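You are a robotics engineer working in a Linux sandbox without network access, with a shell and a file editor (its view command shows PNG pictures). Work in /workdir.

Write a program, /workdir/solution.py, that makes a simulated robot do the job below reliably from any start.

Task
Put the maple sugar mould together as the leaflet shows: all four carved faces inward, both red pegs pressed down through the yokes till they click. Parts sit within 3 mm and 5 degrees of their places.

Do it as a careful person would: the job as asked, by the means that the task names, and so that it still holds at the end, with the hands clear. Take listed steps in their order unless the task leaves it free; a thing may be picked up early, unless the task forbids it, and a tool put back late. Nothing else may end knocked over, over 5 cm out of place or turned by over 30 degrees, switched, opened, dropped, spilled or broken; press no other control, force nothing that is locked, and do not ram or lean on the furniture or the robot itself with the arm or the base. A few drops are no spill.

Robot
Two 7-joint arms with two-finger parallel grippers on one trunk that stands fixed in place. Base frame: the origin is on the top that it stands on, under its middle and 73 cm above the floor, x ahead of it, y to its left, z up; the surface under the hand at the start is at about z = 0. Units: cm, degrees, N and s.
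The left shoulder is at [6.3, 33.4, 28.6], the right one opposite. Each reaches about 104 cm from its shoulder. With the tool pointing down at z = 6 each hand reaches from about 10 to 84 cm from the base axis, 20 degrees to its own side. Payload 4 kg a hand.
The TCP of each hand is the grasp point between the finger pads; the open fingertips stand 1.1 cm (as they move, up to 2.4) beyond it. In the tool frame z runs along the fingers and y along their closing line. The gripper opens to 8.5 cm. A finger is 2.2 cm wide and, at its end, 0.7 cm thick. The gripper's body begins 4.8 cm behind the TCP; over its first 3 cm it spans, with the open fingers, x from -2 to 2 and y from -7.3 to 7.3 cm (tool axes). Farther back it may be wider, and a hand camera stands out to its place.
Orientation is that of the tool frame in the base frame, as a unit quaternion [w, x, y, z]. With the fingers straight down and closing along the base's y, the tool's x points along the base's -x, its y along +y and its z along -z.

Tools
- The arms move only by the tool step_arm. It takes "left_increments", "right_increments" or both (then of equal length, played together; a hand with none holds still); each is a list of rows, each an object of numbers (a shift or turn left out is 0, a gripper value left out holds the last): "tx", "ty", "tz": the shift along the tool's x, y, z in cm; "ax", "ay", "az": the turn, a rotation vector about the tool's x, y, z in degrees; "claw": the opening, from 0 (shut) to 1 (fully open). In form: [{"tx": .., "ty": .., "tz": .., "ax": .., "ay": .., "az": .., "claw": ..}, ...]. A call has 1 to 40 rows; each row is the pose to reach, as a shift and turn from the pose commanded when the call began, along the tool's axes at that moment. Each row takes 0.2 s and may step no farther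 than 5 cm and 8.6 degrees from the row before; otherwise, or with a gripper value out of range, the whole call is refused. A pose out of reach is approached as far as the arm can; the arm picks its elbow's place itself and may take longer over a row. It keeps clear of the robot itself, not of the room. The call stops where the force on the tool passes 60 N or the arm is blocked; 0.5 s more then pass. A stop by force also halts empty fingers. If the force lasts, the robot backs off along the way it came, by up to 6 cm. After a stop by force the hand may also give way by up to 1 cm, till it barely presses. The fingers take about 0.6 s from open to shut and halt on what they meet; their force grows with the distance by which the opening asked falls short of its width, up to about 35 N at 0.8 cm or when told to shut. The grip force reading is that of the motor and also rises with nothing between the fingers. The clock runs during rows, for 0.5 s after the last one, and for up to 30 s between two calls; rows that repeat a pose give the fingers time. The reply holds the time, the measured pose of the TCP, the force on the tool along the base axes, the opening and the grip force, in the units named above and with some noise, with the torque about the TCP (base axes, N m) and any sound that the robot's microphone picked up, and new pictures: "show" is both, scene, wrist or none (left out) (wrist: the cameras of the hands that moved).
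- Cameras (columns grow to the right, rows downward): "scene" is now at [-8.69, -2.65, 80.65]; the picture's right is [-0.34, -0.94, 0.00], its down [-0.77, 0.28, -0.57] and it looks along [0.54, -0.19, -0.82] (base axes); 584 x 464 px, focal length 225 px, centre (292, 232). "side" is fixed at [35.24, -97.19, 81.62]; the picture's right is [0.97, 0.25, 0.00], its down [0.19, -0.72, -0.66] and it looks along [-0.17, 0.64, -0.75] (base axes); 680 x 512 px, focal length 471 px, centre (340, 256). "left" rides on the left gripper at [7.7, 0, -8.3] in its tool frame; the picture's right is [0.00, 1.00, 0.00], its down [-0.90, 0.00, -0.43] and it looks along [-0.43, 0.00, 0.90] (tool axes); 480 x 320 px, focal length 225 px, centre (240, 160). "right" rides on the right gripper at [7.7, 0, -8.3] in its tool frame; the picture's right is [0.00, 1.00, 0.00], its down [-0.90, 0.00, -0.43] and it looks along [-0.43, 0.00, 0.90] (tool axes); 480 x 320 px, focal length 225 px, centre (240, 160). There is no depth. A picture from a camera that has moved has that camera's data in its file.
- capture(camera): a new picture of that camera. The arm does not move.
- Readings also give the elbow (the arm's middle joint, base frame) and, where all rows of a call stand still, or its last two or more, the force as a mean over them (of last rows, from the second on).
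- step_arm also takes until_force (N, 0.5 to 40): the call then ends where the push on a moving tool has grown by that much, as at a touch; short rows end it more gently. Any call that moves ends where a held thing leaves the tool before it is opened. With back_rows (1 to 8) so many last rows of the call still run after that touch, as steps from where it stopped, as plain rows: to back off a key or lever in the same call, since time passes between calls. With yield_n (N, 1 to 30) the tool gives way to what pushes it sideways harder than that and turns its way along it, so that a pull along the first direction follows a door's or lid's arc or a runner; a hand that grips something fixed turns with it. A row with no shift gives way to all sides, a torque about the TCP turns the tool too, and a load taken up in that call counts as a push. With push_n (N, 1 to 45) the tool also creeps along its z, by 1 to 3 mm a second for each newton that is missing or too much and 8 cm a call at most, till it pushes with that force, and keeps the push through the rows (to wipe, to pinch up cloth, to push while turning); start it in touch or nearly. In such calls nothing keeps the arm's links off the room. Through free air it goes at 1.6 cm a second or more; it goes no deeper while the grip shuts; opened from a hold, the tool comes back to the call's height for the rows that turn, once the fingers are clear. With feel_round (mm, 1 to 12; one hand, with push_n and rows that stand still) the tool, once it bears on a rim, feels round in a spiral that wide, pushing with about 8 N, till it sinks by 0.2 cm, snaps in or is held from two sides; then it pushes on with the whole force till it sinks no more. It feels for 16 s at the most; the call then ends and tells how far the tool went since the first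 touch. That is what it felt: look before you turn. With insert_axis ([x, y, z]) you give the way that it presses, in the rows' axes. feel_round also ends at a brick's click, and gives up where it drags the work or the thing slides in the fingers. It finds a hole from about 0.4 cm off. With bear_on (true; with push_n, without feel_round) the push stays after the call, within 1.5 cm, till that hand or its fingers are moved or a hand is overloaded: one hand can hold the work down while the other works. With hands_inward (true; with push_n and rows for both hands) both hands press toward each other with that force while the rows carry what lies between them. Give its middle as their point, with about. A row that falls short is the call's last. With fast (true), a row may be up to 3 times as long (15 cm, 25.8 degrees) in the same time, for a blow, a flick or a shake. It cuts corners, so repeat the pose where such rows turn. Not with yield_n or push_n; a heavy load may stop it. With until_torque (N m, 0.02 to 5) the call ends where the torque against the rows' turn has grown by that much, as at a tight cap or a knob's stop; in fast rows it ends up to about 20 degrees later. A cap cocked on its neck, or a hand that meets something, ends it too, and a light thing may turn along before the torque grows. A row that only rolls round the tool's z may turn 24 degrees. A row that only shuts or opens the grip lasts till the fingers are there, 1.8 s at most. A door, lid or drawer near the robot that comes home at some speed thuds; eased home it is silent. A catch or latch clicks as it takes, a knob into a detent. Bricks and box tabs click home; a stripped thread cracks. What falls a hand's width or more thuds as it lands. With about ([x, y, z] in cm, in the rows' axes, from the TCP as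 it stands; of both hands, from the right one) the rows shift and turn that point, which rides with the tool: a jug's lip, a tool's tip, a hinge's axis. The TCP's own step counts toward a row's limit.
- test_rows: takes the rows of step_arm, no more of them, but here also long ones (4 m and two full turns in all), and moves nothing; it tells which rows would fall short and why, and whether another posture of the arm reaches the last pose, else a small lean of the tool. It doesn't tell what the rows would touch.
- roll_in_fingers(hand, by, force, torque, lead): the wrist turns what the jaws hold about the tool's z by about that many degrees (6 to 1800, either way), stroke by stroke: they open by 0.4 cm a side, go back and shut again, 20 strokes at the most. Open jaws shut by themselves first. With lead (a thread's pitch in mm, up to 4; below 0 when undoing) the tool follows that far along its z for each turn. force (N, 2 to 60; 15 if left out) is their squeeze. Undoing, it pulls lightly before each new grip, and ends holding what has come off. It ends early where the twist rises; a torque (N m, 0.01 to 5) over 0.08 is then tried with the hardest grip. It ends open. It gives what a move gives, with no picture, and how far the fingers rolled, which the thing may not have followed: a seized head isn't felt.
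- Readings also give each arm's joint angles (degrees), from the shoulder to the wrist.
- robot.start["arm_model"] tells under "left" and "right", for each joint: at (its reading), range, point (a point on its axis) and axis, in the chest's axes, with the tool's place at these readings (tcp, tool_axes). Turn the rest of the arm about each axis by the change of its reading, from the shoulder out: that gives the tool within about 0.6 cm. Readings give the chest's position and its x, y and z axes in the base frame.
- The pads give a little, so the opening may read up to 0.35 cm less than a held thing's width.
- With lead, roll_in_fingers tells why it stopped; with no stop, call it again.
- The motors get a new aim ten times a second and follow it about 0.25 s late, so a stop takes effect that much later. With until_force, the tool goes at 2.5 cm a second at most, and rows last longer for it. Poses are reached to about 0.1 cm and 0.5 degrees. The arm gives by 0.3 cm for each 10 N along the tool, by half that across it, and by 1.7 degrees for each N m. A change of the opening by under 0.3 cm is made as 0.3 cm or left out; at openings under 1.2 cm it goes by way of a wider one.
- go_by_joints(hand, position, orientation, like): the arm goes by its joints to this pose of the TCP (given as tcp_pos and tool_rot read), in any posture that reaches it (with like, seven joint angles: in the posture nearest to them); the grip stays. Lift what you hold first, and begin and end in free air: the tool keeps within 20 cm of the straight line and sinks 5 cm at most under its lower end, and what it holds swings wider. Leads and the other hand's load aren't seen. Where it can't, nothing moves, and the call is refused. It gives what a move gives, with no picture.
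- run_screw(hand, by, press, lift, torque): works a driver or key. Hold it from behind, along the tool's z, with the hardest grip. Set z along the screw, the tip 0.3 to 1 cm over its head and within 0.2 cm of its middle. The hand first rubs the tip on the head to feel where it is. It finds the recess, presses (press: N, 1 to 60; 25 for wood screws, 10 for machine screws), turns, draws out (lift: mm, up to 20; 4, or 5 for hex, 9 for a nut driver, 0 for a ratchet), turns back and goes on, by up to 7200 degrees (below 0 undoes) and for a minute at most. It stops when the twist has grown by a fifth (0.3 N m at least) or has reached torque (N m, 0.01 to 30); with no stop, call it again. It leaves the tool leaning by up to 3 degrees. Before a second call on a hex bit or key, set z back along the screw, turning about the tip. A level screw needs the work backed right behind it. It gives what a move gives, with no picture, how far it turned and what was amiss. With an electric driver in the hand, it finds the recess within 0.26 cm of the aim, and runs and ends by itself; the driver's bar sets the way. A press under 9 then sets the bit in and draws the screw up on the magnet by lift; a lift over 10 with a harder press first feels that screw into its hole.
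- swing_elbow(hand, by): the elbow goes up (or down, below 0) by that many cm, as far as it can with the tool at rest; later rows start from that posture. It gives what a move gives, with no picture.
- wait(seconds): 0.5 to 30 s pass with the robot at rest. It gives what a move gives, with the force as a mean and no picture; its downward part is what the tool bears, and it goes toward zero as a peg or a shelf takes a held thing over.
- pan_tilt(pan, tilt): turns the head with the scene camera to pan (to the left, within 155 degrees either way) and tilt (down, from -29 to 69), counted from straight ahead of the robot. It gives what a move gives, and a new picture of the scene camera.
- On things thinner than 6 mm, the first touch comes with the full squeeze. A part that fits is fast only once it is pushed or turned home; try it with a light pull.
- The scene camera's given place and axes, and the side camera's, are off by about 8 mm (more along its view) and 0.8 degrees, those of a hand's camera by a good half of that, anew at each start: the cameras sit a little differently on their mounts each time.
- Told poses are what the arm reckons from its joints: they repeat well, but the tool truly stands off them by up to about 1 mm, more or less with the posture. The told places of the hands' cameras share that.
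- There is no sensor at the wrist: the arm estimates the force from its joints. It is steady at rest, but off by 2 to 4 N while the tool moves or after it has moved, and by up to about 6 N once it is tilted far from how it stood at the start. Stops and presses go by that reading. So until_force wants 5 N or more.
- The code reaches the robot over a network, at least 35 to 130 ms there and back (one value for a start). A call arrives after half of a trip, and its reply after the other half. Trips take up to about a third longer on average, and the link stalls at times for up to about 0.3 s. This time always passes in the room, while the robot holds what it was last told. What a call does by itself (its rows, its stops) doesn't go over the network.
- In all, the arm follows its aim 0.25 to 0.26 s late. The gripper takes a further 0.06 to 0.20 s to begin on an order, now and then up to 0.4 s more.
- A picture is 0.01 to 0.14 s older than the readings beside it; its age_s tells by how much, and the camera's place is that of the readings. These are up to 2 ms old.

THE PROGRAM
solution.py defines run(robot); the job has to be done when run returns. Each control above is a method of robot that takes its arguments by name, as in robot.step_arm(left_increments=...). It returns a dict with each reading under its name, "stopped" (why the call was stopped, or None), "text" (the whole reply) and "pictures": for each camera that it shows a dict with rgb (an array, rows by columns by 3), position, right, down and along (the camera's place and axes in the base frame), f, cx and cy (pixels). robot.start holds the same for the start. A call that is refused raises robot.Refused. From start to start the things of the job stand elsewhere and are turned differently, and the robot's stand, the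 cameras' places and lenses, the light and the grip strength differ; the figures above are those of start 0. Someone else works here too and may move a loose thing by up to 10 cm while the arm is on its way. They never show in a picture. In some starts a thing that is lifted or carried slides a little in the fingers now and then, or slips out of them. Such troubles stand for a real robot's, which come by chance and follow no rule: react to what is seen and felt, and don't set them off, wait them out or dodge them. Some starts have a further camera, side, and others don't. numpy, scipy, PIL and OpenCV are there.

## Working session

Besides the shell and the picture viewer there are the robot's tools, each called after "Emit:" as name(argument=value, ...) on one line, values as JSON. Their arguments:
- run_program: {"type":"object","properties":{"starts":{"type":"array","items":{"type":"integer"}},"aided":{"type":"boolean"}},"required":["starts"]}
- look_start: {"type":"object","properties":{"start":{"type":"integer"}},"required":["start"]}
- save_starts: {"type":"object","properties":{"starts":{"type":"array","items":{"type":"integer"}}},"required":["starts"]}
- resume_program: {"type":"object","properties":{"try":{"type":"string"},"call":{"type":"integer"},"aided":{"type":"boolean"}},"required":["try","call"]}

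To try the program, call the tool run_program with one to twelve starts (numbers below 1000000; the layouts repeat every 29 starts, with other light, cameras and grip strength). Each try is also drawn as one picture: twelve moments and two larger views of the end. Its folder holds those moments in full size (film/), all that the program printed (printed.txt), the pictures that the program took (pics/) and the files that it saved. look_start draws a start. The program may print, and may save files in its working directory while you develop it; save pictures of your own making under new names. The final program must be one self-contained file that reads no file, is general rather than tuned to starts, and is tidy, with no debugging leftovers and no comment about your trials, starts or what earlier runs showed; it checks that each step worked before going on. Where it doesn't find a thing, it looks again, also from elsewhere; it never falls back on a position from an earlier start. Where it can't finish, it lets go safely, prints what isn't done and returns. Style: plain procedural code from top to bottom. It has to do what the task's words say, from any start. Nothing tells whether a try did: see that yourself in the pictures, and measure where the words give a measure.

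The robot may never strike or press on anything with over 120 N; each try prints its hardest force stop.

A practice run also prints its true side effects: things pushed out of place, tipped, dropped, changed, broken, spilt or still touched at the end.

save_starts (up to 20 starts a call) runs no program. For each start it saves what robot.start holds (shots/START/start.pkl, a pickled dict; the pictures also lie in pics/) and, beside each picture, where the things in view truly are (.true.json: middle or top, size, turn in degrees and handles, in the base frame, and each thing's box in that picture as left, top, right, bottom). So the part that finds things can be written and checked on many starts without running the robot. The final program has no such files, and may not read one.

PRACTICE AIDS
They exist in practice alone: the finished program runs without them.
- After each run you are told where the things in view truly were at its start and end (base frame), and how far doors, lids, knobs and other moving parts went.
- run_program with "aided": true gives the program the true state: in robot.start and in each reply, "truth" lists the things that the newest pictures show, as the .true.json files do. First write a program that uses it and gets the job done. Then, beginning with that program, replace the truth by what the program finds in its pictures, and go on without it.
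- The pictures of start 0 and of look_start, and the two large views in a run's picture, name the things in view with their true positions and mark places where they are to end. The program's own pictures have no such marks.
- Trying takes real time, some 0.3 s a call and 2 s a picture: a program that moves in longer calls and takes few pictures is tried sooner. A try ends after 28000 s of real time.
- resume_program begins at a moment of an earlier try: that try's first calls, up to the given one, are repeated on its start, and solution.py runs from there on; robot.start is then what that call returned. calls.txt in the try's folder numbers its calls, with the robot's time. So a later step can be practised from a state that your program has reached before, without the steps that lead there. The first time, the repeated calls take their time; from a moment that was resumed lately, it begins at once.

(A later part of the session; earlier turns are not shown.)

```bash
cd /workdir && cat src/4_vision.py
```

```text
# ---------------------------------------------------------------- pictures

def camera_pose(picture):
    frame = pose(picture["position"])
    frame[:3, :3] = Rotation.from_matrix(np.c_[picture["right"], picture["down"], picture["along"]]).as_matrix()
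    return frame


def eye(view):
    """The pose of a view's camera, with the corrections that the fits have found."""
    return view["told"] @ view["jitter"] @ STATE["askew"][view["hand"]]


def view_tool(view):
    return view["told"] @ view["jitter"] @ inverse(STATE["mount"][view["hand"]])


def project(view, points):
    """The pixels and the depths of points."""
    local = apply(inverse(eye(view)), points)
    depth = local[..., 2]
    return local[..., :2] / np.maximum(depth, 0.5)[..., None] * view["f"] + view["centre"], depth


def read_at(image, pixels):
    height, length = image.shape[:2]
    return image[np.clip(np.rint(pixels[..., 1]), 0, height - 1).astype(int),
                 np.clip(np.rint(pixels[..., 0]), 0, length - 1).astype(int)]


def robot_cover(view):
    """For each pixel, the depth from which the robot or the picture's border hides things."""
    height, length = view["image"].shape[:2]
    balls = []
    for hand in HANDS:
        tools, places, _ = forward(hand, joints(hand))
        balls += [np.r_[centre, 6.0] for centre in arm_balls(places)[0, :-2 if hand == view["hand"] else None]]
        if hand != view["hand"]:
            own = hand_balls(width(hand))
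            balls += list(np.c_[apply(tools[0], own[:, :3]), own[:, 3] + 0.5])
    for frame, half, radius in fixed_robot():
        spread = grid(*(np.linspace(-reach, reach, int(reach / 1.5) + 1) for reach in half))
        balls += [np.r_[centre, radius + 0.5] for centre in apply(frame, spread)]
    balls = np.array(balls)
    centres = apply(inverse(eye(view)), balls[:, :3])
    rays = (grid(np.arange(1.5, height, 4), np.arange(1.5, length, 4))[:, ::-1] - view["centre"]) / view["f"]
    rays = unit(np.c_[rays, np.ones(len(rays))])
    far = rays @ centres.T
    hits = (far > 0) & ((centres ** 2).sum(axis=1) - far ** 2 < balls[:, 3] ** 2)
    cover = np.where(hits, far * rays[:, 2:], 999).min(axis=1).astype(np.float32).reshape(-1, length // 4)
    cover = cv2.resize(cover, (length, height), interpolation=cv2.INTER_NEAREST)
    half, tip = view["opening"] / 2, fingertip(view["opening"])
    knuckle = np.interp(view["opening"], (0, 3.4, 8.5), (4.8, 5.6, 6.1))
    pad = np.r_[grid((-1.1, 1.1), (half, half + 0.8), [tip]), grid((-1.1, 1.1), (half, half + 1.5), (tip - 0.6, tip - 4))]
    link = np.r_[grid((-1.4, 1.4), (half + 0.4, half + 2.6), [tip - 4]), grid((-2, 2), (0, knuckle + 2), [-6.5])]
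    for part in (pad, link):
        for mirror in (1, -1):
            pixels = project(view, apply(view_tool(view), part * [1, mirror, 1]))[0]
            cv2.fillConvexPoly(cover, cv2.convexHull(np.rint(pixels).astype(np.int32)), 0)
    cover[[0, -1]], cover[:, [0, -1]] = 0, 0
    return cv2.erode(cover, np.ones((9, 9)))


def doubled_slopes(image):
    """The edges' strength and direction at each pixel, as a complex number of twice the gradient's angle."""
    slope = cv2.Sobel(image, -1, 1, 0, scale=0.125) + 1j * cv2.Sobel(image, -1, 0, 1, scale=0.125)
    return (slope ** 2).sum(axis=2)


def edge_field(image):
    """The doubled slopes as two layers, scaled so that each distinct edge counts about alike."""
    doubled = doubled_slopes(image)
    doubled = doubled / (cv2.dilate(np.abs(doubled).astype(np.float32), np.ones((3, 3))) + 30)
    return np.dstack([doubled.real, doubled.imag]).astype(np.float32)


def colours_of(view):
    """How surely each pixel shows something more colourful than the grey table, and how surely something red."""
    smooth = cv2.GaussianBlur(view["image"], (0, 0), 0.8)
    hue = np.log(smooth + 8)
    hue -= hue.mean(axis=2, keepdims=True)
    pixels, depth = project(view, grid(np.arange(0, 45, 0.7), np.arange(-60, 45, 0.7), [0]))
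    table = read_at(hue, pixels[read_at(view["cover"], pixels) > depth])
    table = table[np.argsort(np.linalg.norm(table, axis=1))[:len(table) * 2 // 3]]
    grey = np.median(table, axis=0) if len(table) else 0
    tint = (np.linalg.norm(hue - grey, axis=2) - 0.04) / 0.07
    red = np.minimum(*(((smooth / np.exp(grey)) @ mix - 8) / 16 for mix in ([1, -3, 2], [1, -1, 0])))
    return np.clip(tint, 0, 1), np.clip(red, 0, 1)


def make_view(hand, picture):
    image = cv2.GaussianBlur(picture["rgb"].astype(np.float32), (0, 0), 0.5)
    view = {"hand": hand, "told": camera_pose(picture), "jitter": np.eye(4), "image": image, "f": picture["f"],
            "centre": np.array([picture["cx"], picture["cy"]]) - 0.5, "opening": width(hand)}
    view["cover"] = robot_cover(view)
    view["tint"], view["red"] = colours_of(view)
    return view


def look(hand):
    return make_view(hand, call("capture", camera=hand)["pictures"][hand])


def pose_in(view, thing):
    """Where a thing was when a picture was taken."""
    if not thing["hand"]:
        return thing["pose"]
    own = view if thing["hand"] == view["hand"] else view.get("partner")
    return (view_tool(own) if own else tool_pose(thing["hand"])) @ thing["held"]


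def is_in_sight(view, points, things):
    """Tells which points neither the robot nor any of these things hides."""
    pixels, depth = project(view, points)
    seen = (depth > 2) & (read_at(view["cover"], pixels) > depth)
    origin = eye(view)[:3, 3]
    for thing in things:
        if not seen.any():
            break
        form, back = SHAPES[thing["kind"]], inverse(pose_in(view, thing))
        local, start = apply(back, points), apply(back, origin)
        miss = np.linalg.norm(np.cross([0, 0, form["size"][2] / 2] - start, unit(local - start)), axis=1)
        near = seen & (miss < np.linalg.norm(form["size"]) / 2)
        seen[near] = ~is_hidden(local[near], start, form["solids"])
    return seen


def outline(view, kind, frame):
    """A shape's edge points, with the flanks of its round parts as this view has them."""
    form = SHAPES[kind]
    if not form["cones"]:
        return form["edges"]
    start, flanks = apply(inverse(frame), eye(view)[:3, 3]), []
    for low, high, low_radius, high_radius in form["cones"]:
        radius = low_radius + (high_radius - low_radius) * (start[2] - low) / (high - low)
        if radius < 0.95 * np.hypot(*start[:2]):
            for angle in np.arctan2(start[1], start[0]) + np.arccos(radius / np.hypot(*start[:2])) * np.array([1, -1]):
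                out = np.array([np.cos(angle), np.sin(angle), 0])
                flanks.append((out * low_radius + [0, 0, low], out * high_radius + [0, 0, high]))
    if not flanks:
        return form["edges"]
    points, ways, numbers = along_edges(flanks, form["size"][0] / 10)
    return [np.concatenate(pair) for pair in zip(form["edges"], (points, ways, -1 - numbers))]


def edge_normals(view, points, ways):
    """The pixels of edge points, and the edges' normals in the picture."""
    pixels = project(view, points)[0]
    across = unit(project(view, points + 0.01 * ways)[0] - pixels)[..., ::-1] * [-1, 1]
    return pixels, across


def clear_edges(view, thing):
    """A thing's edge points that the view shows with no other edge close beside them."""
    frame = pose_in(view, thing)
    points, ways, numbers = outline(view, thing["kind"], frame)
    others = [other for other in STATE["things"] if other is not thing and other["kind"] != "pitcher"]
    seen = is_in_sight(view, apply(frame, points), [thing] + others)
    points, ways, numbers = points[seen], ways[seen], numbers[seen]
    pixels, across = edge_normals(view, apply(frame, points), ways @ frame[:3, :3].T)
    first, second = cKDTree(pixels).query_pairs(5, output_type="ndarray").T
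    apart = np.abs(((pixels[first] - pixels[second]) * across[first]).sum(axis=1))
    crowded = (np.abs((across[first] * across[second]).sum(axis=1)) > 0.95) & (apart > 0.3) & (apart < 2.5)
    trust = np.ones(len(points))
    trust[np.r_[first[crowded], second[crowded]]] = 0.1
    return points, ways, trust


def measure_edges(view, pixels, across, reach):
    """How far the picture's edges lie from the expected ones, in pixels, and how distinct they are."""
    steps = np.arange(-reach - 1, reach + 1.01, 0.5)
    spots = pixels[:, None] + steps[:, None] * across[:, None]
    along = (across[:, ::-1] * [-1, 1])[:, None]
    profile = sum(cv2.remap(view["image"], (spots + shift * along).astype(np.float32), None, cv2.INTER_CUBIC)
                  for shift in (-1, 0, 1)) / 3
    slope = np.linalg.norm(profile[:, 2:] - profile[:, :-2], axis=2)
    peaks = (slope[:, 1:-1] >= slope[:, 2:]) & (slope[:, 1:-1] >= slope[:, :-2])
    merit = peaks * np.minimum(slope[:, 1:-1], 40) * np.exp(-(steps[2:-2] / reach) ** 2)
    best, rows = merit.argmax(axis=1), np.arange(len(pixels))
    before, peak, after = (slope[rows, best + k] for k in range(3))
    offset = steps[best + 2] + np.clip(0.25 * (before - after) / np.minimum(before - 2 * peak + after, -1e-6), -0.5, 0.5)
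    return offset, (merit.max(axis=1) > 0) * np.clip((peak - 5) / 20, 0, 1)


# ---------------------------------------------------------------- fitting shapes to pictures

# How far a thing may be off in shift and turn when a fit begins.
STANDING, NUDGED = (2, 2, 0.005, 0.02, 0.02, 15), (0.3, 0.3, 0.005, 0.02, 0.02, 2)
SETTLED = (0.06, 0.06, 0.005, 0.02, 0.02, 0.6)
SEATED, ANYHOW = (0.05, 0.05, 0.01, 0.1, 0.1, 0.25), (0.7, 0.7, 0.7, 7, 7, 7)
FIRM, WATCHED = (0.04, 0.04, 0.04, 0.1, 0.2, 0.2), (0.1, 0.04, 0.1, 0.1, 0.6, 0.2)
SLID = (1, 0.04, 1, 0.1, 10, 0.2)
JITTER = np.array([0.04, 0.04, 0.04, 0.05, 0.05, 0.05])
ASKEW = np.array([0.3, 0.3, 0.7, 0.4, 0.4, 0.4])


def fit(views, movers, reaches=(4, 3, 2, 1.5, 1.5), calibrate=False):
    """Moves things, and the cameras a little, till their edges lie on those of the pictures.

    movers holds pairs of a thing and how far it may be off in shift and turn: along the base's axes for a thing
    that stands, along the tool's for a held one. Each thing gets its "match", the share of its edges that were met,
    and the "count" of edge points in sight.
    """
    keys = ["held" if thing["hand"] else "pose" for thing, _ in movers]
    starts = [thing[key] for (thing, _), key in zip(movers, keys)]
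    pivots = [np.eye(4) if key == "held" else pose(start[:3, 3]) for start, key in zip(starts, keys)]
    spread = np.concatenate([np.tile(ASKEW * (1 if calibrate else 1e-4), 2), np.tile(JITTER, len(views))]
                            + [sigma for _, sigma in movers])
    values = np.concatenate([twist(STATE["askew"][hand]) for hand in HANDS] + [twist(view["jitter"]) for view in views]
                            + [np.zeros(6 * len(movers))])
    expected = np.r_[values[:12] * (not calibrate), np.zeros(len(values) - 12)]
    first_mover = 2 + len(views)
    for index, reach in enumerate(reaches):
        if index % 3 == 0:
            edges = [[clear_edges(view, thing) for thing, _ in movers] for view in views]
        matrix, pull = np.diag(spread ** -2.0), (expected - values) / spread ** 2
        tally = np.zeros((len(movers), 2))
        for (v, view), (m, (thing, _)) in itertools.product(enumerate(views), enumerate(movers)):
            points, ways, trust = edges[v][m]
            if len(points) < 8:
                continue
            frame, camera = pose_in(view, thing), eye(view)
            points = apply(frame, points)
            pixels, across = edge_normals(view, points, ways @ frame[:3, :3].T)
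            offset, strength = measure_edges(view, pixels, across, reach)
            weight = trust * strength / (1 + (4 * offset / reach) ** 2)
            tally[m] += (trust * np.minimum(2 * strength, 1))[np.abs(offset) < 0.8].sum(), trust.sum()
            local = apply(inverse(camera), points)
            slope = np.c_[across, -(across * local[:, :2]).sum(axis=1) / local[:, 2]] * view["f"] / local[:, 2:]
            by_camera = -np.c_[slope, np.radians(np.cross(local, slope))]
            pivot = inverse(camera) @ frame @ inverse(thing[keys[m]]) @ pivots[m]
            slope = slope @ pivot[:3, :3]
            by_thing = np.c_[slope, np.radians(np.cross(apply(inverse(pivot), local), slope))]
            jacobian = np.c_[by_camera, by_camera * (thing["hand"] != view["hand"]), by_thing]
            slots = (6 * np.array([HANDS.index(view["hand"]), 2 + v, first_mover + m])[:, None] + np.arange(6)).ravel()
            matrix[np.ix_(slots, slots)] += jacobian.T @ (jacobian * weight[:, None])
            pull[slots] += jacobian.T @ (weight * offset)
        values = values + np.linalg.solve(matrix, pull)
        changes = [pose(row[:3], row[3:]) for row in values.reshape(-1, 6)]
        if calibrate:
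            STATE["askew"] = dict(zip(HANDS, changes))
        for view, change in zip(views, changes[2:]):
            view["jitter"] = change
        for m, (thing, _) in enumerate(movers):
            thing[keys[m]] = pivots[m] @ changes[first_mover + m] @ inverse(pivots[m]) @ starts[m]
            thing["match"], thing["count"] = tally[m, 0] / (tally[m, 1] + 5), tally[m, 1]


# ---------------------------------------------------------------- finding things

CELL = 0.25
TABLE, BACK_ROW = (-10, 64, -80, 68), (26, 72, -72, 80)


def plane_evidence(views, height, area):
    """Edges and colour on a level plane, as the mean of the views that show each spot of an area."""
    x, y = np.meshgrid(np.arange(*area[:2], CELL), np.arange(*area[2:], CELL))
    spots = np.dstack([x, y, np.full(x.shape, height)]).astype(np.float32)
    total, count = np.zeros(spots.shape, np.float32), np.full(x.shape + (1,), 0.3 + len(views) / 20, np.float32)
    for view in views:
        pixels, depth = project(view, spots)
        seen = (read_at(view["cover"], pixels) > np.maximum(depth, 0))[..., None]
        smooth = cv2.GaussianBlur(view["image"], (0, 0), 0.4 * CELL * view["f"] / max(eye(view)[2, 3] - height, 8))
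        flat = cv2.remap(smooth, pixels.astype(np.float32), None, cv2.INTER_LINEAR)
        total += seen * np.dstack([edge_field(flat), read_at(view["tint"], pixels)])
        count += seen
    return total / count


def likely_poses(views, kind, area, blur=0.2):
    """Poses of a standing shape at which its level edges meet those of the views, the best first."""
    form = SHAPES[kind]
    points, ways, _ = form["edges"]
    hidden = sum(is_hidden(points, 15 * way + [0, 0, 45], form["solids"]) for way in around(6))
    level = (np.abs(ways[:, 2]) < 0.1) & (hidden <= (3 if kind == "leaflet" else 1))
    points, ways = points[level], ways[level]
    reach = np.hypot(points[:, 0], points[:, 1]).max()
    yaws = np.arange(0, 360, np.degrees((0.2 + blur) / min(reach, 12)))
    yaws = [0] if form["cones"] else yaws[yaws > 180] if kind != "leaflet" else yaws[np.abs(yaws - 270) < 25]
    heights = np.round(points[:, 2] * 2.5)
    layers = [heights == height for height in np.unique(heights) if (heights == height).mean() > 0.1]
    planes = [cv2.GaussianBlur(plane_evidence(views, points[layer, 2].mean(), area), (0, 0), blur / CELL)
              for layer in layers]
    length, breadth = planes[0].shape[:2]
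    size = [fft.next_fast_len(side + int(reach / CELL)) for side in (length, breadth)]
    spectra = [fft.fft2(plane[..., 0] + 1j * plane[..., 1], size) for plane in planes]
    best, best_yaw = -1.0, 0.0
    for yaw in yaws:
        turn, product = pose(turn=(0, 0, yaw)), 0
        for layer, spectrum in zip(layers, spectra):
            cells, template = np.rint(apply(turn, points[layer]) / CELL).astype(int), np.zeros(size, np.complex64)
            np.add.at(template, (cells[:, 1], cells[:, 0]), -(apply(turn, ways[layer]) @ [1, 1j, 0]) ** 2)
            product = product + spectrum * fft.fft2(template).conj()
        score = fft.ifft2(product).real[:length, :breadth] / len(points)
        best, best_yaw = np.maximum(best, score), np.where(score > best, yaw, best_yaw)
    if kind not in ("pitcher", "leaflet"):
        best += planes[-1][..., 2] * 0.03 / (0.1 + blur)
    rows, columns = np.nonzero(best >= cv2.dilate(best, np.ones((5, 5))))
    order = np.argsort(-best[rows, columns])[:200]
    return [pose((area[0] + CELL * column, area[2] + CELL * row, 0), (0, 0, best_yaw[row, column]))
            for row, column in zip(rows[order], columns[order])]


def new_thing(kind, frame):
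    """A thing stands at its pose, or is held by a hand; once it sits in the mould, it has a place."""
    return {"kind": kind, "pose": frame, "hand": None, "held": None, "match": 0.0, "count": 0, "place": None,
            "faced": kind not in CARVED, "clicked": False, "watched": False}


def is_taken(kind, frame, things):
    """Tells whether a shape at this pose would stand in one of these things."""
    skin = apply(frame, SHAPES[kind]["skin"])
    return any(is_inside(apply(inverse(thing["pose"]), skin), SHAPES[thing["kind"]]["solids"], -0.15).mean() > 0.1
               for thing in things if not thing["hand"])


def best_of(things, wanted):
    """The best fits that leave room for each other."""
    found = []
    for thing in sorted(things, key=lambda thing: -thing["match"] * thing["count"] / (thing["count"] + 60)):
        if not is_taken(thing["kind"], thing["pose"], found):
            found.append(thing)
    return found[:wanted]


def fitted(views, kind, frame, loose, reaches=(4, 3, 2, 1.5, 1.5)):
    """A new thing, fitted from a guess of its pose; a side is tried both ways round."""
    things = [new_thing(kind, frame @ pose(turn=(0, 0, yaw))) for yaw in (0, 180)[:1 + (kind == "side")]]
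    for thing in things:
        fit([dict(view) for view in views], [(thing, loose)], reaches)
    return max(things, key=lambda thing: thing["match"])


def search(views, kind, area=TABLE, wanted=1, loose=STANDING):
    """Fits for further things of a kind that stand in an area, the best first; the poor ones too."""
    tried = []
    for frame in likely_poses(views, kind, area):
        good = [thing for thing in tried if thing["match"] > 0.65]
        if len(good) >= wanted or len(tried) >= wanted + 4:
            break
        if not is_taken(kind, frame, STATE["things"] + good):
            tried.append(fitted(views, kind, frame, loose))
    return best_of(tried, wanted)


def area_round(frame, reach):
    return frame[0, 3] - reach, frame[0, 3] + reach, frame[1, 3] - reach, frame[1, 3] + reach


def nearest_twin(frame, wanted):
    """Of a pose and the same turned end for end, the one that lies more like the wanted one."""
    return frame @ pose(turn=(0, 0, 180 * (frame[:3, 0] @ wanted[:3, 0] < 0)))


def calibrate(views):
    """Finds the base in each picture by itself, and from that how the cameras sit on their mounts."""
    for frame in likely_poses(views, "base", TABLE, 0.6)[:3]:
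        base, useful = new_thing("base", frame), []
        for view in views:
            if len(clear_edges(view, base)[0]) > 200:
                own, = search([view], "base", area_round(frame, 15), loose=(2, 2, 1, 0.5, 0.5, 15))
                change = frame @ inverse(nearest_twin(own["pose"], frame))
                if own["match"] > 0.6 and gap(frame, nearest_twin(own["pose"], frame))[0] < 3.5:
                    useful.append(dict(view, jitter=inverse(view["told"]) @ change @ view["told"]))
        if len(useful) >= 2:
            fit(useful, [(base, STANDING)], (3, 3, 3, 2, 2, 1.5), calibrate=True)
            if base["match"] > 0.6:
                return base
            STATE["askew"] = {hand: np.eye(4) for hand in HANDS}
    return None


FLIPS = Rotation.create_group("O").as_matrix()


def crisp_edges(image):
    """Like edge_field, but without the soft borders of shadows."""
    doubled = doubled_slopes(image)
    size = np.sqrt(np.abs(doubled)).astype(np.float32)
    ridge = np.maximum(size - 1.2 * cv2.GaussianBlur(size, (0, 0), 2.5), 0)
    doubled = doubled / (size ** 2 + 1e-6) * ridge / (cv2.dilate(ridge, np.ones((3, 3))) + 2)
    return np.dstack([doubled.real, doubled.imag])


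def strange_marks(view):
    """The edges in a view that the known things don't explain, and how surely each pixel shows the bare table."""
    hidden, drawn = np.zeros((2, *view["cover"].shape), np.uint8)
    for thing in STATE["things"]:
        frame = pose_in(view, thing)
        for part, half, radius in SHAPES[thing["kind"]]["bulk"]:
            pixels, depth = project(view, apply(frame @ part, grid(*[(-1, 1)] * 3) * (half + [radius, radius, 0])))
            if depth.max() > 10:
                cv2.fillConvexPoly(hidden, cv2.convexHull(np.rint(pixels[depth > 2]).astype(np.int32)), 1)
        for pixel in np.rint(project(view, apply(frame, clear_edges(view, thing)[0]))[0]).astype(int):
            cv2.circle(drawn, pixel, 2, 1, -1)
    marks = np.dstack([crisp_edges(view["image"]) * (drawn == 0)[..., None], np.where(hidden, 0, 1 - view["tint"]) - 0.1])
    return (marks * (view["cover"] > 998)[..., None]).astype(np.float32)


def pose_merits(views, maps, kind, turns, middles, supports):
    """How well a shape meets the strange marks of the views and rests on something, for many turns and places."""
    form = SHAPES[kind]
    points, ways, _ = (column[::len(column) // 40].astype(np.float32) for column in form["edges"])
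    turns, middles = turns.transpose(0, 2, 1).astype(np.float32), middles[:, None].astype(np.float32)
    edges, ways = (points - np.float32([0, 0, form["size"][2] / 2])) @ turns + middles, ways @ turns
    inner = 0.85 * edges + 0.15 * middles
    merit = 0
    for view, marks in zip(views, maps):
        camera = eye(view).astype(np.float32)
        local, core = ((spots - camera[:3, 3]) @ camera[:3, :3] for spots in (edges, inner))
        flat, core = (spots[..., :2] / np.maximum(spots[..., 2:], 1) for spots in (local, core))
        along = ways @ camera[:3, :3]
        along = (along[..., :2] - flat * along[..., 2:]).view(np.complex64)[..., 0]
        seen, bare = (cv2.remap(marks, (spots * view["f"] + view["centre"]).astype(np.float32), None, cv2.INTER_LINEAR)
                      for spots in (flat, core))
        along = along ** 2 / (np.abs(along) ** 2 + 0.02)
        merit = merit - (0.3 * bare[..., 2] + seen[..., 0] * along.real + seen[..., 1] * along.imag).mean(axis=1)
    room = distance_to(supports, edges)
    return merit / len(views) - np.maximum(-room - 0.7, 0).mean(axis=1) - 0.03 * np.maximum(room.min(axis=1) - 0.4, 0)


def search_tumbled(views, kind, point):
    """Fits for a part that lies anyhow near a point: many random poses climb, and the poorer ones drop out."""
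    views = sorted((view for view in views if is_in_sight(view, point[None], [])[0]),
                   key=lambda view: np.linalg.norm(eye(view)[:3, 3] - point))[:12]
    marks, size = [strange_marks(view) for view in views], SHAPES[kind]["size"]
    supports = [each for each in thing_obstacles() if distance_to([each], point) < 25] + surroundings()[:1]
    spots = point * [1, 1, 0] + grid(np.arange(-17, 17, 0.7), np.arange(-17, 17, 0.7), np.arange(0.7, 13, 0.7))
    bare = sum(read_at(each[..., 2], project(view, spots)[0]) for view, each in zip(views, marks)) / max(len(views), 1)
    room = distance_to(supports, spots)
    weights = np.maximum(0.02 - bare, 0) * (room > 0.3) * np.exp(-room / 3)
    if len(views) < 3 or not weights.any():
        return []
    random = np.random.default_rng(len(STATE["spots"]))
    middles, turns = random.choice(spots, 12000, p=weights / weights.sum()), Rotation.random(12000, random).as_matrix()
    for blur, count in ((0.8, 4000), (0.6, 1500), (0.4, 600), (0.25, 250), (0.15, 100)):
        sigmas = [blur * view["f"] / np.linalg.norm(eye(view)[:3, 3] - point) for view in views]
        maps = [cv2.GaussianBlur(each, (0, 0), sigma) * np.float32([sigma, sigma, 1])
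                for each, sigma in zip(marks, sigmas)]
        merits = pose_merits(views, maps, kind, turns, middles, supports)
        kept = np.argsort(-merits)[:count]
        turns, middles, merits = turns[kept], middles[kept], merits[kept]
        for _ in range(30):
            steps = random.normal(size=(count, 6)) * (random.random((count, 6)) < 0.5) * blur
            steps[:, :3] *= np.where(random.random((count, 1)) < 0.2, 1.5 / blur, 1)
            new_turns = turns @ Rotation.from_rotvec(steps[:, 3:] * 1.6 / size.max()).as_matrix()
            new_middles = middles + (turns @ steps[:, :3, None])[..., 0]
            flipped = random.random(count) < 0.2
            new_turns[flipped] = new_turns[flipped] @ random.choice(FLIPS, flipped.sum())
            tried = pose_merits(views, maps, kind, new_turns, new_middles, supports)
            better = tried > merits
            turns[better], middles[better], merits[better] = new_turns[better], new_middles[better], tried[better]
    frames = []
    for index in np.argsort(-merits):
        frame = pose(middles[index], Rotation.from_matrix(turns[index]).as_rotvec(degrees=True))
        frame = frame @ pose((0, 0, -size[2] / 2))
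        if all(farthest(kind, nearest_twin(frame, other), other) > 0.8 for other in frames):
            frames.append(frame)
    return [fitted(views, kind, frame, ANYHOW, (6, 5, 4, 3, 2, 1.5)) for frame in frames[:8]]


def red_heads(views):
    """Points at which many views show something small and red, the surest first."""
    spots = np.moveaxis(np.mgrid[TABLE[0]:TABLE[1]:0.6, TABLE[2]:TABLE[3]:0.6, 1:14:0.6], 0, 3).astype(np.float32)
    total, count = 0, 1.5
    for view in views:
        pixels, depth = project(view, spots)
        seen = read_at(view["cover"], pixels) > np.maximum(depth, 0)
        total, count = total + seen * read_at(view["red"], pixels), count + seen
    share = ndimage.gaussian_filter(total / count, 0.8)
    score = share - 3 * ndimage.uniform_filter(share, (11, 11, 1))
    heads = []
    for cell in np.argwhere((score > 0.08) & (score == ndimage.maximum_filter(score, 5))):
        near = tuple(slice(max(0, index - 2), index + 3) for index in cell)
        middle = np.average(spots[near].reshape(-1, 3), axis=0, weights=share[near].ravel() ** 4)
        heads.append((score[tuple(cell)], middle))
    return [middle for _, middle in sorted(heads, key=lambda head: -head[0])]


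def peg_pose(head, way):
    """The pose of a peg whose shaft points that way from the middle of its head; its y is level."""
    yaw, lean = np.degrees([np.arctan2(-way[1], -way[0]), np.arccos(np.clip(-way[2], -1, 1))])
    return pose(head, (0, 0, yaw)) @ pose(turn=(0, lean, 0)) @ pose((0, 0, -HEAD))


def fallen_peg(views, head):
    """The peg that has this head, going by where a thin stripe leads away from it."""
    ways = np.concatenate([around(72) * np.cos(rise) + [0, 0, np.sin(rise)] for rise in np.radians(range(-85, 90, 5))])
    ways = ways[head[2] + HEAD * ways[:, 2] > -0.3]
    points, ways = head + ways[:, None] * np.arange(2, 8.1, 1.0)[:, None], ways[:, None]
    score = 0
    for view in views:
        beside = 0.7 * unit(np.cross(ways, points - eye(view)[:3, 3]))
        middle, left, right = (read_at(view["image"], project(view, points + k * beside)[0]) for k in (0, 1, -1))
        stripe = np.sqrt(np.clip(((middle - left) * (middle - right)).sum(axis=2), 0, 1600))
        pixels, depth = project(view, points)
        score = score + (stripe * read_at(view["tint"], pixels) * (read_at(view["cover"], pixels) > depth)).sum(axis=1)
    peg, = best_of([fitted(views, "peg", peg_pose(head, way), ANYHOW) for way in ways[np.argsort(-score)[:4], 0]], 1)
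    peg["pose"] = peg_pose(apply(peg["pose"], (0, 0, HEAD)), -peg["pose"][:3, 2])
    return peg


CARVED = {"side": ([(-2.55, 3.4), (0, 3.4), (2.55, 3.4)], [(-3.8, 3.6), (-1.28, 3.6), (1.28, 3.6), (3.8, 3.6)]),
          "end": ([(-1, 4.1), (0, 3), (1, 4.1)], [(-2.5, 4.1), (-2, 2.2), (2, 2.2), (2.5, 4.1)])}


def carving_votes(views, thing):
    """Votes for the thing's -y face and its +y face: above 0 where dark carving shows, below where plain wood does."""
    dark, plain = CARVED[thing["kind"]]
    votes = []
    for sign in (-1, 1):
        face = np.insert(dark + plain, 1, sign * SHAPES[thing["kind"]]["size"][1] / 2, axis=1)
        total, weights = 0.0, 0.02
        for view in views:
            points = apply(pose_in(view, thing), face)
            facing = sign * pose_in(view, thing)[:3, 1] @ unit(eye(view)[:3, 3] - points[1])
            if facing > 0.15 and is_in_sight(view, points, STATE["things"]).all():
                red = np.log(read_at(view["image"], project(view, points)[0])[:, 0] + 5)
                total += facing ** 2 * (red[3:].mean() - red[:3].mean() - 0.22)
                weights += facing ** 2
        votes.append(total / weights)
    return votes
```

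```bash
cd /workdir && cat src/5_look.py
```

```text
# ---------------------------------------------------------------- looking round

SURVEY = [(36, 10, 0, 15), (16, 10, 20, 0), (26, 20, 90, 0), (30, 10, 180, -5), (34, 48, 180, -5), (22, 8, -90, -5),
          (26, 50, -90, -12), (34, 42, -15, 12)]
HIGH = 35
# A fit tells something about a thing only if so many of its edge points were in sight.
SEEN = 60
LOOSE = {"side": 2, "block": 1, "end": 2, "yoke": 2}
BYSTANDERS = {"tumbler": 3, "pitcher": 1, "leaflet": 1}


def of_kind(*kinds):
    return [thing for thing in STATE["things"] if thing["kind"] in kinds]


def loose_ones(*kinds):
    return [thing for thing in of_kind(*kinds) if thing["place"] is None and not thing["hand"]]


def placed_parts():
    return [thing for thing in STATE["things"] if thing["place"] is not None]


def held_parts():
    return [thing for thing in STATE["things"] if thing["hand"]]


def middle_of(thing):
    return apply(thing["pose"], (0, 0, SHAPES[thing["kind"]]["size"][2] / 2))


def is_fallen(part):
    return part["pose"][2, 2] < 0.98 or part["pose"][2, 3] > 0.9


def forget(things):
    STATE["things"] = [thing for thing in STATE["things"] if not any(thing is other for other in things)]


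def base_pose():
    return of_kind("base")[0]["pose"]


def free_places(kind):
    return [place for place in PLACES[kind] if not any(part["place"] is place for part in placed_parts())]


def high_pose(hand, x, y, yaw, tilt):
    """A pose high above the table, given for the left hand and mirrored for the right one."""
    mirror = 1 if hand == "left" else -1
    return pointing_down((x, mirror * y, HIGH), mirror * yaw, tilt)


def park(hand):
    return np.abs(joints(hand) - STATE["park"][hand]).max() < 3 or travel(hand, STATE["park"][hand])


def is_holding(hand):
    return any(part["hand"] == hand for part in held_parts())


def make_room(hand):
    """Parks the other hand unless it holds a part; this one goes first if it is in the way."""
    other = other_hand(hand)
    return is_holding(other) or park(other) or park(hand) and park(other)


def open_wide(hand):
    if width(hand) < FULL_OPENING - 1:
        set_opening(hand, FULL_OPENING)


def get_ready(robot):
    STATE.update(robot=robot, reading=robot.start, things=[], askew={hand: np.eye(4) for hand in HANDS},
                 mount={}, park={}, doubted=[], shunned=[], spots=[])
    read_arm_models(robot.start)
    for hand in HANDS:
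        STATE["mount"][hand] = inverse(tool_pose(hand)) @ camera_pose(robot.start["pictures"][hand])
        postures = postures_for(hand, high_pose(hand, 30, 50, -15, 0))
        STATE["park"][hand] = postures[strain(hand, postures).argmin()]
        move(hand, raised(tool_pose(hand), max(0, HIGH - tool_pose(hand)[2, 3])))
    STATE["bounds"] = {hand: robot_obstacles(hand, STATE["park"][other_hand(hand)]) + surroundings()[1:] for hand in HANDS}


def survey():
    """Pictures of the whole table; a hand that holds a part stays where it is."""
    views = []
    for hand in HANDS:
        if is_holding(hand):
            views.append(look(hand))
            continue
        make_room(hand)
        mounts = []
        for place in SURVEY:
            if go_to(hand, high_pose(hand, *place)):
                open_wide(hand)
                views.append(look(hand))
                mounts.append(twist(inverse(tool_pose(hand)) @ views[-1]["told"]))
        if mounts and not STATE["things"]:
            STATE["mount"][hand] = pose(*np.mean(mounts, axis=0).reshape(2, 3))
    return views


def viewpoints(hand, point, yaw, distance, slant, turns=(0, -30, 30)):
    """Costs and postures for a picture of a point from that far off, looking about toward yaw."""
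    options = []
    for turn, lean in itertools.product(turns, (0, -15, 15)):
        tool = pointing_down((0, 0, 0), yaw + turn, slant + lean - 25)
        camera = tool @ STATE["mount"][hand]
        tool[:3, 3] = point - distance * camera[:3, 2] - camera[:3, 3]
        postures = ranked_postures(hand, tool, 3.0)[:1]
        options += [(strain(hand, postures)[0] + abs(lean) + turn ** 2 / 100
                     + 0.1 * np.abs(posture - joints(hand)).sum(), posture) for posture in postures]
    return options


def take_viewpoint(hand, options):
    """Goes to the cheapest viewpoint that there is a way to, with the fingers out of the picture's middle."""
    open_wide(hand)
    return any(travel(hand, posture) for _, posture in sorted(options, key=lambda option: option[0])[:10])


def look_at(hand, point, yaw, distance, slant):
    """A list with one picture of a point; empty if there is no way."""
    if not is_holding(hand) and make_room(hand) and take_viewpoint(hand, viewpoints(hand, point, yaw, distance, slant)):
        return [look(hand)]
    return []


def watch(thing, drop):
    """Brings the free hand to where its camera sees the face of a held part all the way down."""
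    worker, hand = thing["hand"], other_hand(thing["hand"])
    tool = tool_pose(worker)
    obstacles = robot_obstacles(hand, follow(worker, joints(worker), raised(tool, -drop), 8)[0][0])
    point = apply(tool @ thing["held"], (0, 0, SHAPES[thing["kind"]]["size"][2] / 2)) - [0, 0, 0.6 * drop]
    options = []
    for turn, distance in itertools.product((0, 180), (29, 36, 44)):
        for cost, posture in viewpoints(hand, point, heading(tool[:3, 1]) + turn, distance, 60, range(-60, 61, 20)):
            camera = (forward(hand, posture)[0][0] @ STATE["mount"][hand])[:3, 3]
            sight = np.linspace(camera, point + 13 * unit(camera - point), 12)
            if clearance(hand, [posture], carried_balls(hand), obstacles)[0] > 2 \
                    and distance_to(obstacles[:-1] + thing_obstacles(), sight).min() > 0:
                options.append((cost + 2 * distance + 60 * (camera[0] < 8), posture))
    note("watch", len(options), min([option[0] for option in options] + [999]))
    return take_viewpoint(hand, options)


def look_round(point, distance=31, hands=HANDS):
    """Close pictures of a point from all round."""
    start = 40 * len(STATE["spots"])
    return [view for k, hand in enumerate(hands) for yaw in (0, 120, 240)
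            for view in look_at(hand, point, start + yaw + 60 * k, distance, 30)]


def hands_near(point):
    """Both hands, the nearer one first."""
    return HANDS if point[1] > 0 else HANDS[::-1]


def find_carving(thing, views=()):
    """Turns a part's pose end for end if need be, so that its carved face looks along its -y."""
    views, face = list(views), thing["pose"][:3, 1]
    point = middle_of(thing)
    votes = carving_votes(views, thing)
    if abs(face[2]) > 0.6:
        votes = votes if abs(votes[1] - votes[0]) > 0.05 else [face[2], -face[2]]
    else:
        for distance, sign in itertools.product((36, 46), (1, -1)):
            if max(votes) > 0.25 and min(votes) <= 0:
                break
            yaw, hands = heading(sign * face), hands_near(point)
            close = look_at(hands[0], point, yaw, distance, 40) or look_at(hands[1], point, yaw, distance, 40)
            fit(close, [(thing, NUDGED)])
            views += close
            votes = carving_votes(views, thing)
        thing["faced"] = abs(votes[1] - votes[0]) > 0.1
    note("carving", thing["kind"], np.array(votes), len(views))
    if votes[1] > votes[0]:
        thing["pose"] = thing["pose"] @ pose(turn=(0, 0, 180))


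def fit_mould(views, more=()):
    """Fits the base, the parts that sit in it and any further movers to pictures."""
    base, = of_kind("base")
    for last, reaches in enumerate(((5, 4, 3, 2, 1.5), (3, 2, 1.5))):
        for part in placed_parts():
            proud = PROUD * (part["kind"] == "peg" and not part["clicked"])
            part["pose"] = raised(base["pose"] @ part["place"], proud)
        fit(views, [(base, NUDGED)] + last * ([(part, SEATED) for part in placed_parts()] + list(more)), reaches)


def is_seated(kind, frame, place):
    """Tells whether a part at this pose sits at a place of the mould, rather than on its rim or beside it."""
    seat = base_pose() @ place
    if kind == "peg":
        x, y, z = apply(inverse(seat) @ frame, (0, 0, HEAD))
        return np.hypot(x, y) < 0.5 and z < HEAD + 1.3
    return farthest(kind, nearest_twin(frame, seat), seat) < 0.55


def refind_mould(views):
    """Follows the base if it was moved, and drops the parts that no longer sit in it; tells whether it was seen well."""
    base, = of_kind("base")
    fit_mould(views)
    if base["match"] < 0.6:
        known = STATE["things"]
        STATE["things"] = held_parts()
        found = search(views, "base", area_round(base["pose"], 25), wanted=2)
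        STATE["things"] = known
        fits = [(base["match"], base["pose"])]
        for other in found:
            base["pose"] = nearest_twin(other["pose"], fits[0][1])
            fit_mould(views)
            fits.append((base["match"], base["pose"]))
        base["pose"] = max(fits, key=lambda entry: entry[0])[1]
        fit_mould(views)
    newest = [kind for kind in PLACES if len(free_places(kind)) < 2][-1:]
    for part in placed_parts():
        if part["kind"] in newest + ["end"] and part["kind"] != "peg" and part["count"] > SEEN:
            seated, match = part["pose"], part["match"]
            fits = []
            for height, tilt in ((0, 0), (0.8, 0), (0.4, 4), (0.4, -4)):
                part["pose"] = seated @ pose((0, 0, height), (0, tilt, 0))
                fit([dict(view) for view in views], [(part, ANYHOW)])
                fits.append((part["match"], part["pose"]))
            best, part["pose"] = max(fits, key=lambda entry: entry[0])
            note("seated?", part["kind"], twist(inverse(base["pose"] @ part["place"]) @ part["pose"]), match, best, part["count"])
            if match < 0.35 or best > match + 0.12 and not is_seated(part["kind"], part["pose"], part["place"]):
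                part["place"] = None
            else:
                part["pose"] = seated
                if part["kind"] in CARVED and carving_votes(views, part)[1] > 0.25:
                    note("FACES OUT", carving_votes(views, part))
                    part.update(pose=seated @ pose(turn=(0, 0, 180)), place=None)
    return base["match"] > 0.55


def refind_loose(views, kind):
    """Finds the loose things of a kind afresh: where they were, upright, fallen over, or fallen into the mould."""
    guesses = [thing for thing in loose_ones(kind) if thing["count"] > SEEN]
    forget(guesses)
    wanted = LOOSE[kind] - len(of_kind(kind))

    def sure_ones():
        return [thing for thing in best_of(guesses, wanted) if thing["match"] > 0.75]

    if len(sure_ones()) < wanted:
        guesses += search(views, kind, wanted=wanted)
    if len(sure_ones()) < wanted and STATE["spots"] and kind in PLACES:
        guesses += [fitted(views, kind, base_pose() @ place, ANYHOW) for place in free_places(kind)]
        for point in STATE["spots"][-2:][::-1] + [base_pose()[:3, 3]]:
            known = sure_ones()
            if len(known) < wanted:
                STATE["things"] += known
                guesses += search_tumbled(views, kind, point)
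                forget(known)
    note("found", kind, [(round(t["match"], 2), int(t["count"]), twist(t["pose"]).round(1).tolist()) for t in best_of(guesses, wanted + 1)])
    STATE["things"] += [thing for thing in best_of(guesses, wanted) if thing["match"] > 0.5]


def refind_pegs(views):
    """Finds the pegs by their red heads: in the mould, in their block, or fallen."""
    clicked = [peg["place"] for peg in of_kind("peg") if peg["clicked"]]
    forget([peg for peg in of_kind("peg") if not peg["hand"]
            and sum(is_in_sight(view, apply(peg["pose"], [(0, 0, HEAD)]), [])[0] for view in views) > 3])
    holes = [base_pose() @ place for place in PLACES["peg"]]
    holes += [block["pose"] @ pose((x, 0, 0.6)) for block in of_kind("block") for x in (-2.5, 2.5)]
    bystanders = thing_obstacles(of_kind("base", *LOOSE))
    for head in red_heads(views):
        known = [apply(peg["pose"], (0, 0, HEAD)) for peg in of_kind("peg") if not peg["hand"]]
        if len(of_kind("peg")) < 2 and distance_to(bystanders, head) > 0.5 \
                and all(np.linalg.norm(head - other) > 1.5 for other in known):
            hole = min(holes, key=lambda hole: np.linalg.norm(hole[:2, 3] - head[:2]))
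            if np.linalg.norm(hole[:2, 3] - head[:2]) < 0.7 and head[2] > 8:
                rise = head[2] - hole[2, 3] - HEAD
                peg = new_thing("peg", raised(hole, rise if rise > 0.7 else 0))
            else:
                peg = fallen_peg(views, head)
                if peg["match"] < 0.35:
                    continue
            note("found peg", head, twist(peg["pose"]), peg["match"])
            STATE["things"].append(peg)
    for peg in of_kind("peg"):
        peg["clicked"] = any(is_seated("peg", peg["pose"], place) for place in clicked) and not peg["hand"]


def take_stock(views):
    """Brings all that is known into line with these pictures."""
    first = not STATE["spots"]
    refind_mould(views)
    for thing in loose_ones(*LOOSE, *BYSTANDERS):
        fit([dict(view) for view in views], [(thing, STANDING)])
        if thing["count"] > SEEN and thing["match"] < (0.15 if thing["kind"] == "pitcher" else 0.4):
            forget([thing])
    for kind, count in BYSTANDERS.items():
        if len(of_kind(kind)) < count:
            STATE["things"] += search(views, kind, BACK_ROW, wanted=count - len(of_kind(kind)))
    for kind in LOOSE:
        refind_loose(views, kind)
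        fit(views, [(thing, NUDGED) for thing in loose_ones("base", *LOOSE)], calibrate=first)
    refind_pegs(views)
    for kind in PLACES:
        for part, place in itertools.product(loose_ones(kind), free_places(kind)):
            if is_seated(kind, part["pose"], place):
                part["pose"] = nearest_twin(part["pose"], base_pose() @ place)
                if kind not in CARVED or carving_votes(views, part)[1] < 0.2:
                    part.update(place=place, faced=True)


def find_everything():
    """Looks over the table, then closely at the base and at what has fallen; tells whether there is a base."""
    views = survey()
    if not of_kind("base"):
        base = calibrate(views)
        if base is None:
            return False
        STATE["things"].append(base)
    take_stock(views)
    views += look_round(base_pose()[:3, 3])
    doubtful = [middle_of(part) * [1, 1, 0] for part in loose_ones(*PLACES) if is_fallen(part)]
    if any(len(of_kind(kind)) < 2 for kind in PLACES):
        doubtful += STATE["spots"][-1:]
    for spot in doubtful:
        if np.linalg.norm(spot - base_pose()[:3, 3]) > 12:
            views += look_round(spot, hands=hands_near(spot)[:1])
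    take_stock(views)
    for thing in loose_ones(*CARVED):
        find_carving(thing, views)
    return True


def is_as_known(things, least):
    """Tells whether the last fit met these things, as far as it saw them. No pose is doubted twice."""
    for thing in things:
        if thing["count"] > SEEN and thing["match"] < least \
                and all(gap(thing["pose"], frame)[0] > 0.5 for frame in STATE["doubted"]):
            note("DOUBT", thing["kind"], thing["match"], thing["count"])
            STATE["doubted"].append(thing["pose"])
            return False
    return True
```

```bash
cd /workdir && cat src/6_plan.py
```

```text
# ---------------------------------------------------------------- planning a move

# Where the pads may take each part: a point, the part's axis along which the fingers close, and a cost.
HOLDS = {"side": [((0, 0, 4.6), 1, 0), ((2.6, 0, 4.6), 1, 25), ((-2.6, 0, 4.6), 1, 25)]
         + [((0, s * y, 3.3), 2, cost) for s in (1, -1) for y, cost in ((0.3, 0), (0.7, 10))],
         "end": [((0, 0, 5.7), 1, 0), ((0, 0, 4), 1, 20)]
         + [((0, s * y, 3.6), 0, cost) for s in (1, -1) for y, cost in ((0.35, 0), (0.75, 10))],
         "yoke": [((s * x, 0, z), 1, cost) for s in (1, -1) for x, z, cost in ((5.45, 1.5, 0), (4.3, 2.8, 20))]
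         + [((0, 0, 1.5), 1, 0), ((0, 0, 1.5), 2, 0), ((0, 0.45, 1.5), 2, 10), ((0, -0.45, 1.5), 2, 10)],
         "peg": [((0, 0, HEAD), 1, 0), ((0.45, 0, HEAD), 1, 10), ((-0.45, 0, HEAD), 1, 10)]}
# The turns from upright in which a part may be set down to be taken anew, the most useful first.
STAGED = {"side": [(0, 0, 0), (0, 90, 0), (0, -90, 0), (90, 0, 0), (-90, 0, 0)],
          "end": [(0, 0, 0), (0, 90, 0), (0, -90, 0), (90, 0, 0), (-90, 0, 0)],
          "yoke": [(0, 0, 0), (0, 90, 0), (0, -90, 0), (90, 0, 0), (-90, 0, 0)], "peg": [(0, 85.5, 0)]}
CARRY = 12.5


def all_grips(kind):
    """Ways to hold a part: a hand, the tool's pose in the part's frame, the part's width there, and a cost."""
    found = []
    for (point, axis, cost), angle, flip in itertools.product(HOLDS[kind], range(-180, 180, 15), (0, 180)):
        thickness = SHAPES[kind]["size"][axis]
        across = pose(turn=((0, 0, 90), (0, 0, 0), (90, 0, 0))[axis])
        tool = pose(point) @ across @ pose(turn=(0, angle, 0)) @ pointing_down((0, 0, fingertip(thickness) - 0.7), flip)
        if tool_clearance(tool, hand_balls(thickness + 1), SHAPES[kind]["bulk"])[0] > 0.3:
            found += [{"hand": hand, "tool": tool, "width": thickness, "cost": cost, "stops": []} for hand in HANDS]
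    return found


def present_grip(part):
    return {"hand": part["hand"], "tool": inverse(part["held"]), "width": part["width"], "cost": 0, "stops": []}


def twins(kind, frame):
    """The poses in which a part looks the same."""
    count = {"yoke": 2, "peg": 12}.get(kind, 1)
    return [frame @ pose(turn=(0, 0, 360 * k / count)) for k in range(count)]


def lean_cost(tool):
    """A hand should point down, and its fingers have to close about level."""
    lean = np.degrees(np.arccos(np.clip(-tool[2, 2], -1, 1)))
    return 0.7 * lean + 8 * (lean > 5) + 100 * abs(tool[2, 1]) if lean < 66 and abs(tool[2, 1]) < 0.45 else np.inf


def lowest(kind, frame):
    return apply(frame, SHAPES[kind]["skin"])[:, 2].min()


def access(hand, tool, balls, near, rise, margin):
    """What it costs to come straight down to a tool pose, and the posture to come down from."""
    far = STATE["bounds"][hand]
    line = [raised(tool, rise * share) for share in np.linspace(0, 1, 9) ** 2]
    room = tool_clearance(line, balls, near).min()
    if room < margin or tool_clearance(line, balls, far).min() < 0.5:
        return np.inf, None
    postures, costs = postures_for(hand, tool), 0
    for stop in (line[0], line[5], line[7], line[8]):
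        if not len(postures):
            return np.inf, None
        postures, fine = follow(hand, postures, stop, 5)
        fine &= within_range(hand, postures) & (arm_clearance(hand, postures, balls, near + far) > 1)
        postures, costs = postures[fine], np.maximum(costs, strain(hand, postures))[fine]
    if not len(postures):
        return np.inf, None
    failures = sum(hand == other and np.less(gap(tool, failed), (1, 5)).all() for other, failed in STATE["shunned"])
    if failures > 1:
        return np.inf, None
    return costs.min() + 40 * max(0, margin + 0.7 - room) + 40 * failures, postures[costs.argmin()]


def reachable(thing, grips, frames, in_mould=False, most=999):
    """The grips that can hold a thing at one of these poses, the cheapest first.

    Each gets one more stop: the thing's pose there, the posture above it, and how far above that is.
    """
    near, table = thing_obstacles([thing]), surroundings()[:1]
    rise = max(6.5, CARRY - lowest(thing["kind"], frames[0]))
    play, margin = (0.7, 0.03) if in_mould else (1.6, 0.3)
    leans = [[lean_cost(frame @ grip["tool"]) for frame in frames] for grip in grips]
    found = []
    for grip, costs in sorted(zip(grips, leans), key=lambda pair: pair[0]["cost"] + min(pair[1])):
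        best = np.inf, None
        for frame, lean in zip(frames, costs):
            tool = frame @ grip["tool"]
            if lean + 10 < best[0] and tool_clearance(tool, hand_balls(grip["width"]), table)[0] > 0.1:
                cost, posture = access(grip["hand"], tool, hand_balls(grip["width"] + play), near, rise, margin)
                if lean + cost < best[0]:
                    best = lean + cost, (frame, posture, rise)
        if best[1]:
            found.append(dict(grip, cost=grip["cost"] + best[0], stops=grip["stops"] + [best[1]]))
        if len(found) >= most:
            break
    return sorted(found, key=lambda grip: grip["cost"])


def goals(kind, place):
    """The poses at which a part is let go in a place of the mould."""
    return twins(kind, raised(base_pose() @ place, PROUD * (kind == "peg")))


def resting(kind, turn):
    """A shape turned over and set on the table, its middle above the origin."""
    frame = pose(turn=turn) @ pose((0, 0, -SHAPES[kind]["size"][2] / 2))
    return raised(frame, -lowest(kind, frame))


def free_poses(thing, rest):
    """Poses of a resting part on bare spots of the table, the roomiest and most central first."""
    spots = grid((20, 26, 32, 38), range(-48, 49, 6), [0])
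    obstacles = thing_obstacles([thing]) + fixed_robot()
    room = distance_to(obstacles, spots + [0, 0, 1])
    chosen = []
    for spot in spots[np.argsort(0.1 * np.linalg.norm(spots - [30, 0, 0], axis=1) - np.minimum(room, 13))]:
        if len(chosen) < 10 and all(np.linalg.norm(spot - other) > 9 for other in chosen):
            chosen.append(spot)
    frames = [pose(spot, (0, 0, yaw)) @ rest for spot in chosen for yaw in range(0, 360, 30)]
    return [frame for frame in frames if distance_to(obstacles, apply(frame, SHAPES[thing["kind"]]["skin"])).min() > 2.5]


def move_by_stage(thing, takes, places):
    """A move to a free spot from which the part can be taken to the mould, at once or by way of one more spot."""
    kind = thing["kind"]
    gives = [grip for place in places for grip in reachable(thing, all_grips(kind), goals(kind, place), True)]
    for is_last in (False, True):
        useful = []
        for turn in STAGED[kind]:
            options = []
            for frame in free_poses(thing, resting(kind, turn)):
                for second in reachable(thing, gives, twins(kind, frame), most=2)[:1]:
                    useful.append(frame)
                    options += [(first["cost"] + second["cost"], first)
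                                for first in reachable(thing, takes, twins(kind, frame), most=2)[:1]]
                if len(options) >= 12:
                    break
            if options:
                return min(options, key=lambda option: option[0])[1]
        if is_last or not useful:
            return None
        gives = reachable(thing, all_grips(kind), useful[::len(useful) // 40 + 1])


def move_anywhere(thing):
    """A move that sets a held part down on any free spot."""
    for turn in STAGED[thing["kind"]]:
        for frame in free_poses(thing, resting(thing["kind"], turn)):
            for grip in reachable(thing, [present_grip(thing)], twins(thing["kind"], frame)):
                return grip
    return None


def plan_move(kind, parts):
    """The next move for one of these parts: the part, the grip with its stops, and the place or None for a free spot."""
    places = free_places(kind)
    takes = [[present_grip(part)] if part["hand"] else reachable(part, all_grips(kind), twins(kind, part["pose"]))
             for part in parts]
    direct = {(i, j): grip for i, j in itertools.product(range(len(parts)), range(len(places))) if parts[i]["kind"] == kind
              for grip in reachable(parts[i], takes[i], goals(kind, places[j]), True, 8)[:1]}
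    if direct:
        i, j = min(direct, key=lambda pair: 1.1 * direct[pair]["cost"]
                   + direct.get((1 - pair[0], 1 - pair[1]), {"cost": 400})["cost"])
        return parts[i], direct[i, j], places[j]
    for part, grips in zip(parts, takes):
        grip = grips and move_by_stage(part, grips, free_places(part["kind"])) or part["hand"] and move_anywhere(part)
        if grip:
            return part, grip, None
    return None


def touches(point, near, rise, yaws=range(0, 360, 30)):
    """Ways to set the lowest edge of the shut fingertips on a point, the cheapest first: cost, hand, tool, posture."""
    options = []
    for tilt, yaw, hand in itertools.product((0, 15, -15, 30, -30), yaws, HANDS):
        tool = pointing_down(point, yaw, tilt) @ pose((-1.0 * np.sign(tilt), 0, -fingertip(0)))
        cost, posture = access(hand, tool, hand_balls(0), near, rise, 0.2)
        if posture is not None:
            options.append((cost + lean_cost(tool) + 0.05 * np.abs(posture - joints(hand)).sum(), hand, tool, posture))
    return sorted(options, key=lambda option: option[0])


def plan_push(part):
    """A straight push that takes a part away from what hems it in, from behind it or else bearing on its top.

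    Gives the hand, its first pose, the posture above that, the shift, and whether it bears on the top.
    """
    form, centre = SHAPES[part["kind"]], middle_of(part)
    skin, near = apply(part["pose"], form["skin"]), thing_obstacles([part]) + fixed_robot()
    room, shifts = distance_to(near, skin).min(), []
    for way, length in itertools.product(around(24), (5, 9, 13)):
        rooms = distance_to(near, skin + np.linspace(0, length, 10)[:, None, None] * way).min(axis=1)
        x, y, _ = centre + length * way
        if rooms.min() > min(room, 0.3) - 0.3 and 4 < x < 44 and -62 < y < 52:
            skew = np.abs(way @ part["pose"][:3, :3]).max()
            shifts.append((min(rooms[-1], 7) - 0.15 * length + 4 * skew - 0.05 * np.hypot(x - 28, y / 2), way, length))
    tops = []
    for share in (0, 0.2, -0.2, 0.4, -0.4):
        column = centre + share * form["size"].max() * part["pose"][:3, form["size"].argmax()] \
            + grid([0], [0], np.arange(10, -1, -0.1))
        tops += list(column[is_inside(apply(inverse(part["pose"]), column), form["solids"])][:1])
    for on_top, (_, way, length) in itertools.product((False, True), sorted(shifts, key=lambda each: -each[0])[:25]):
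        lane = skin[np.abs(np.cross(way, skin - centre)[:, 2]) < 1.3]
        behind = centre + (((lane - centre) @ way).min() - 1.9) * way
        behind[2] = max(lane[:, 2].min(), 0) + 0.4
        yaws, shift = heading(way) + np.arange(0, 360, 90), (length + 0.9) * way
        for start in tops if on_top else [behind]:
            for _, hand, tool, posture in touches(start, near if on_top else thing_obstacles(), CARRY, yaws):
                line = [pose(share * shift) @ tool for share in np.linspace(0, 1, 8)]
                if all(access(hand, stop, hand_balls(0), near, CARRY, 0.2)[0] < np.inf for stop in line[1:]):
                    return hand, tool, posture, shift, on_top
    return None
```

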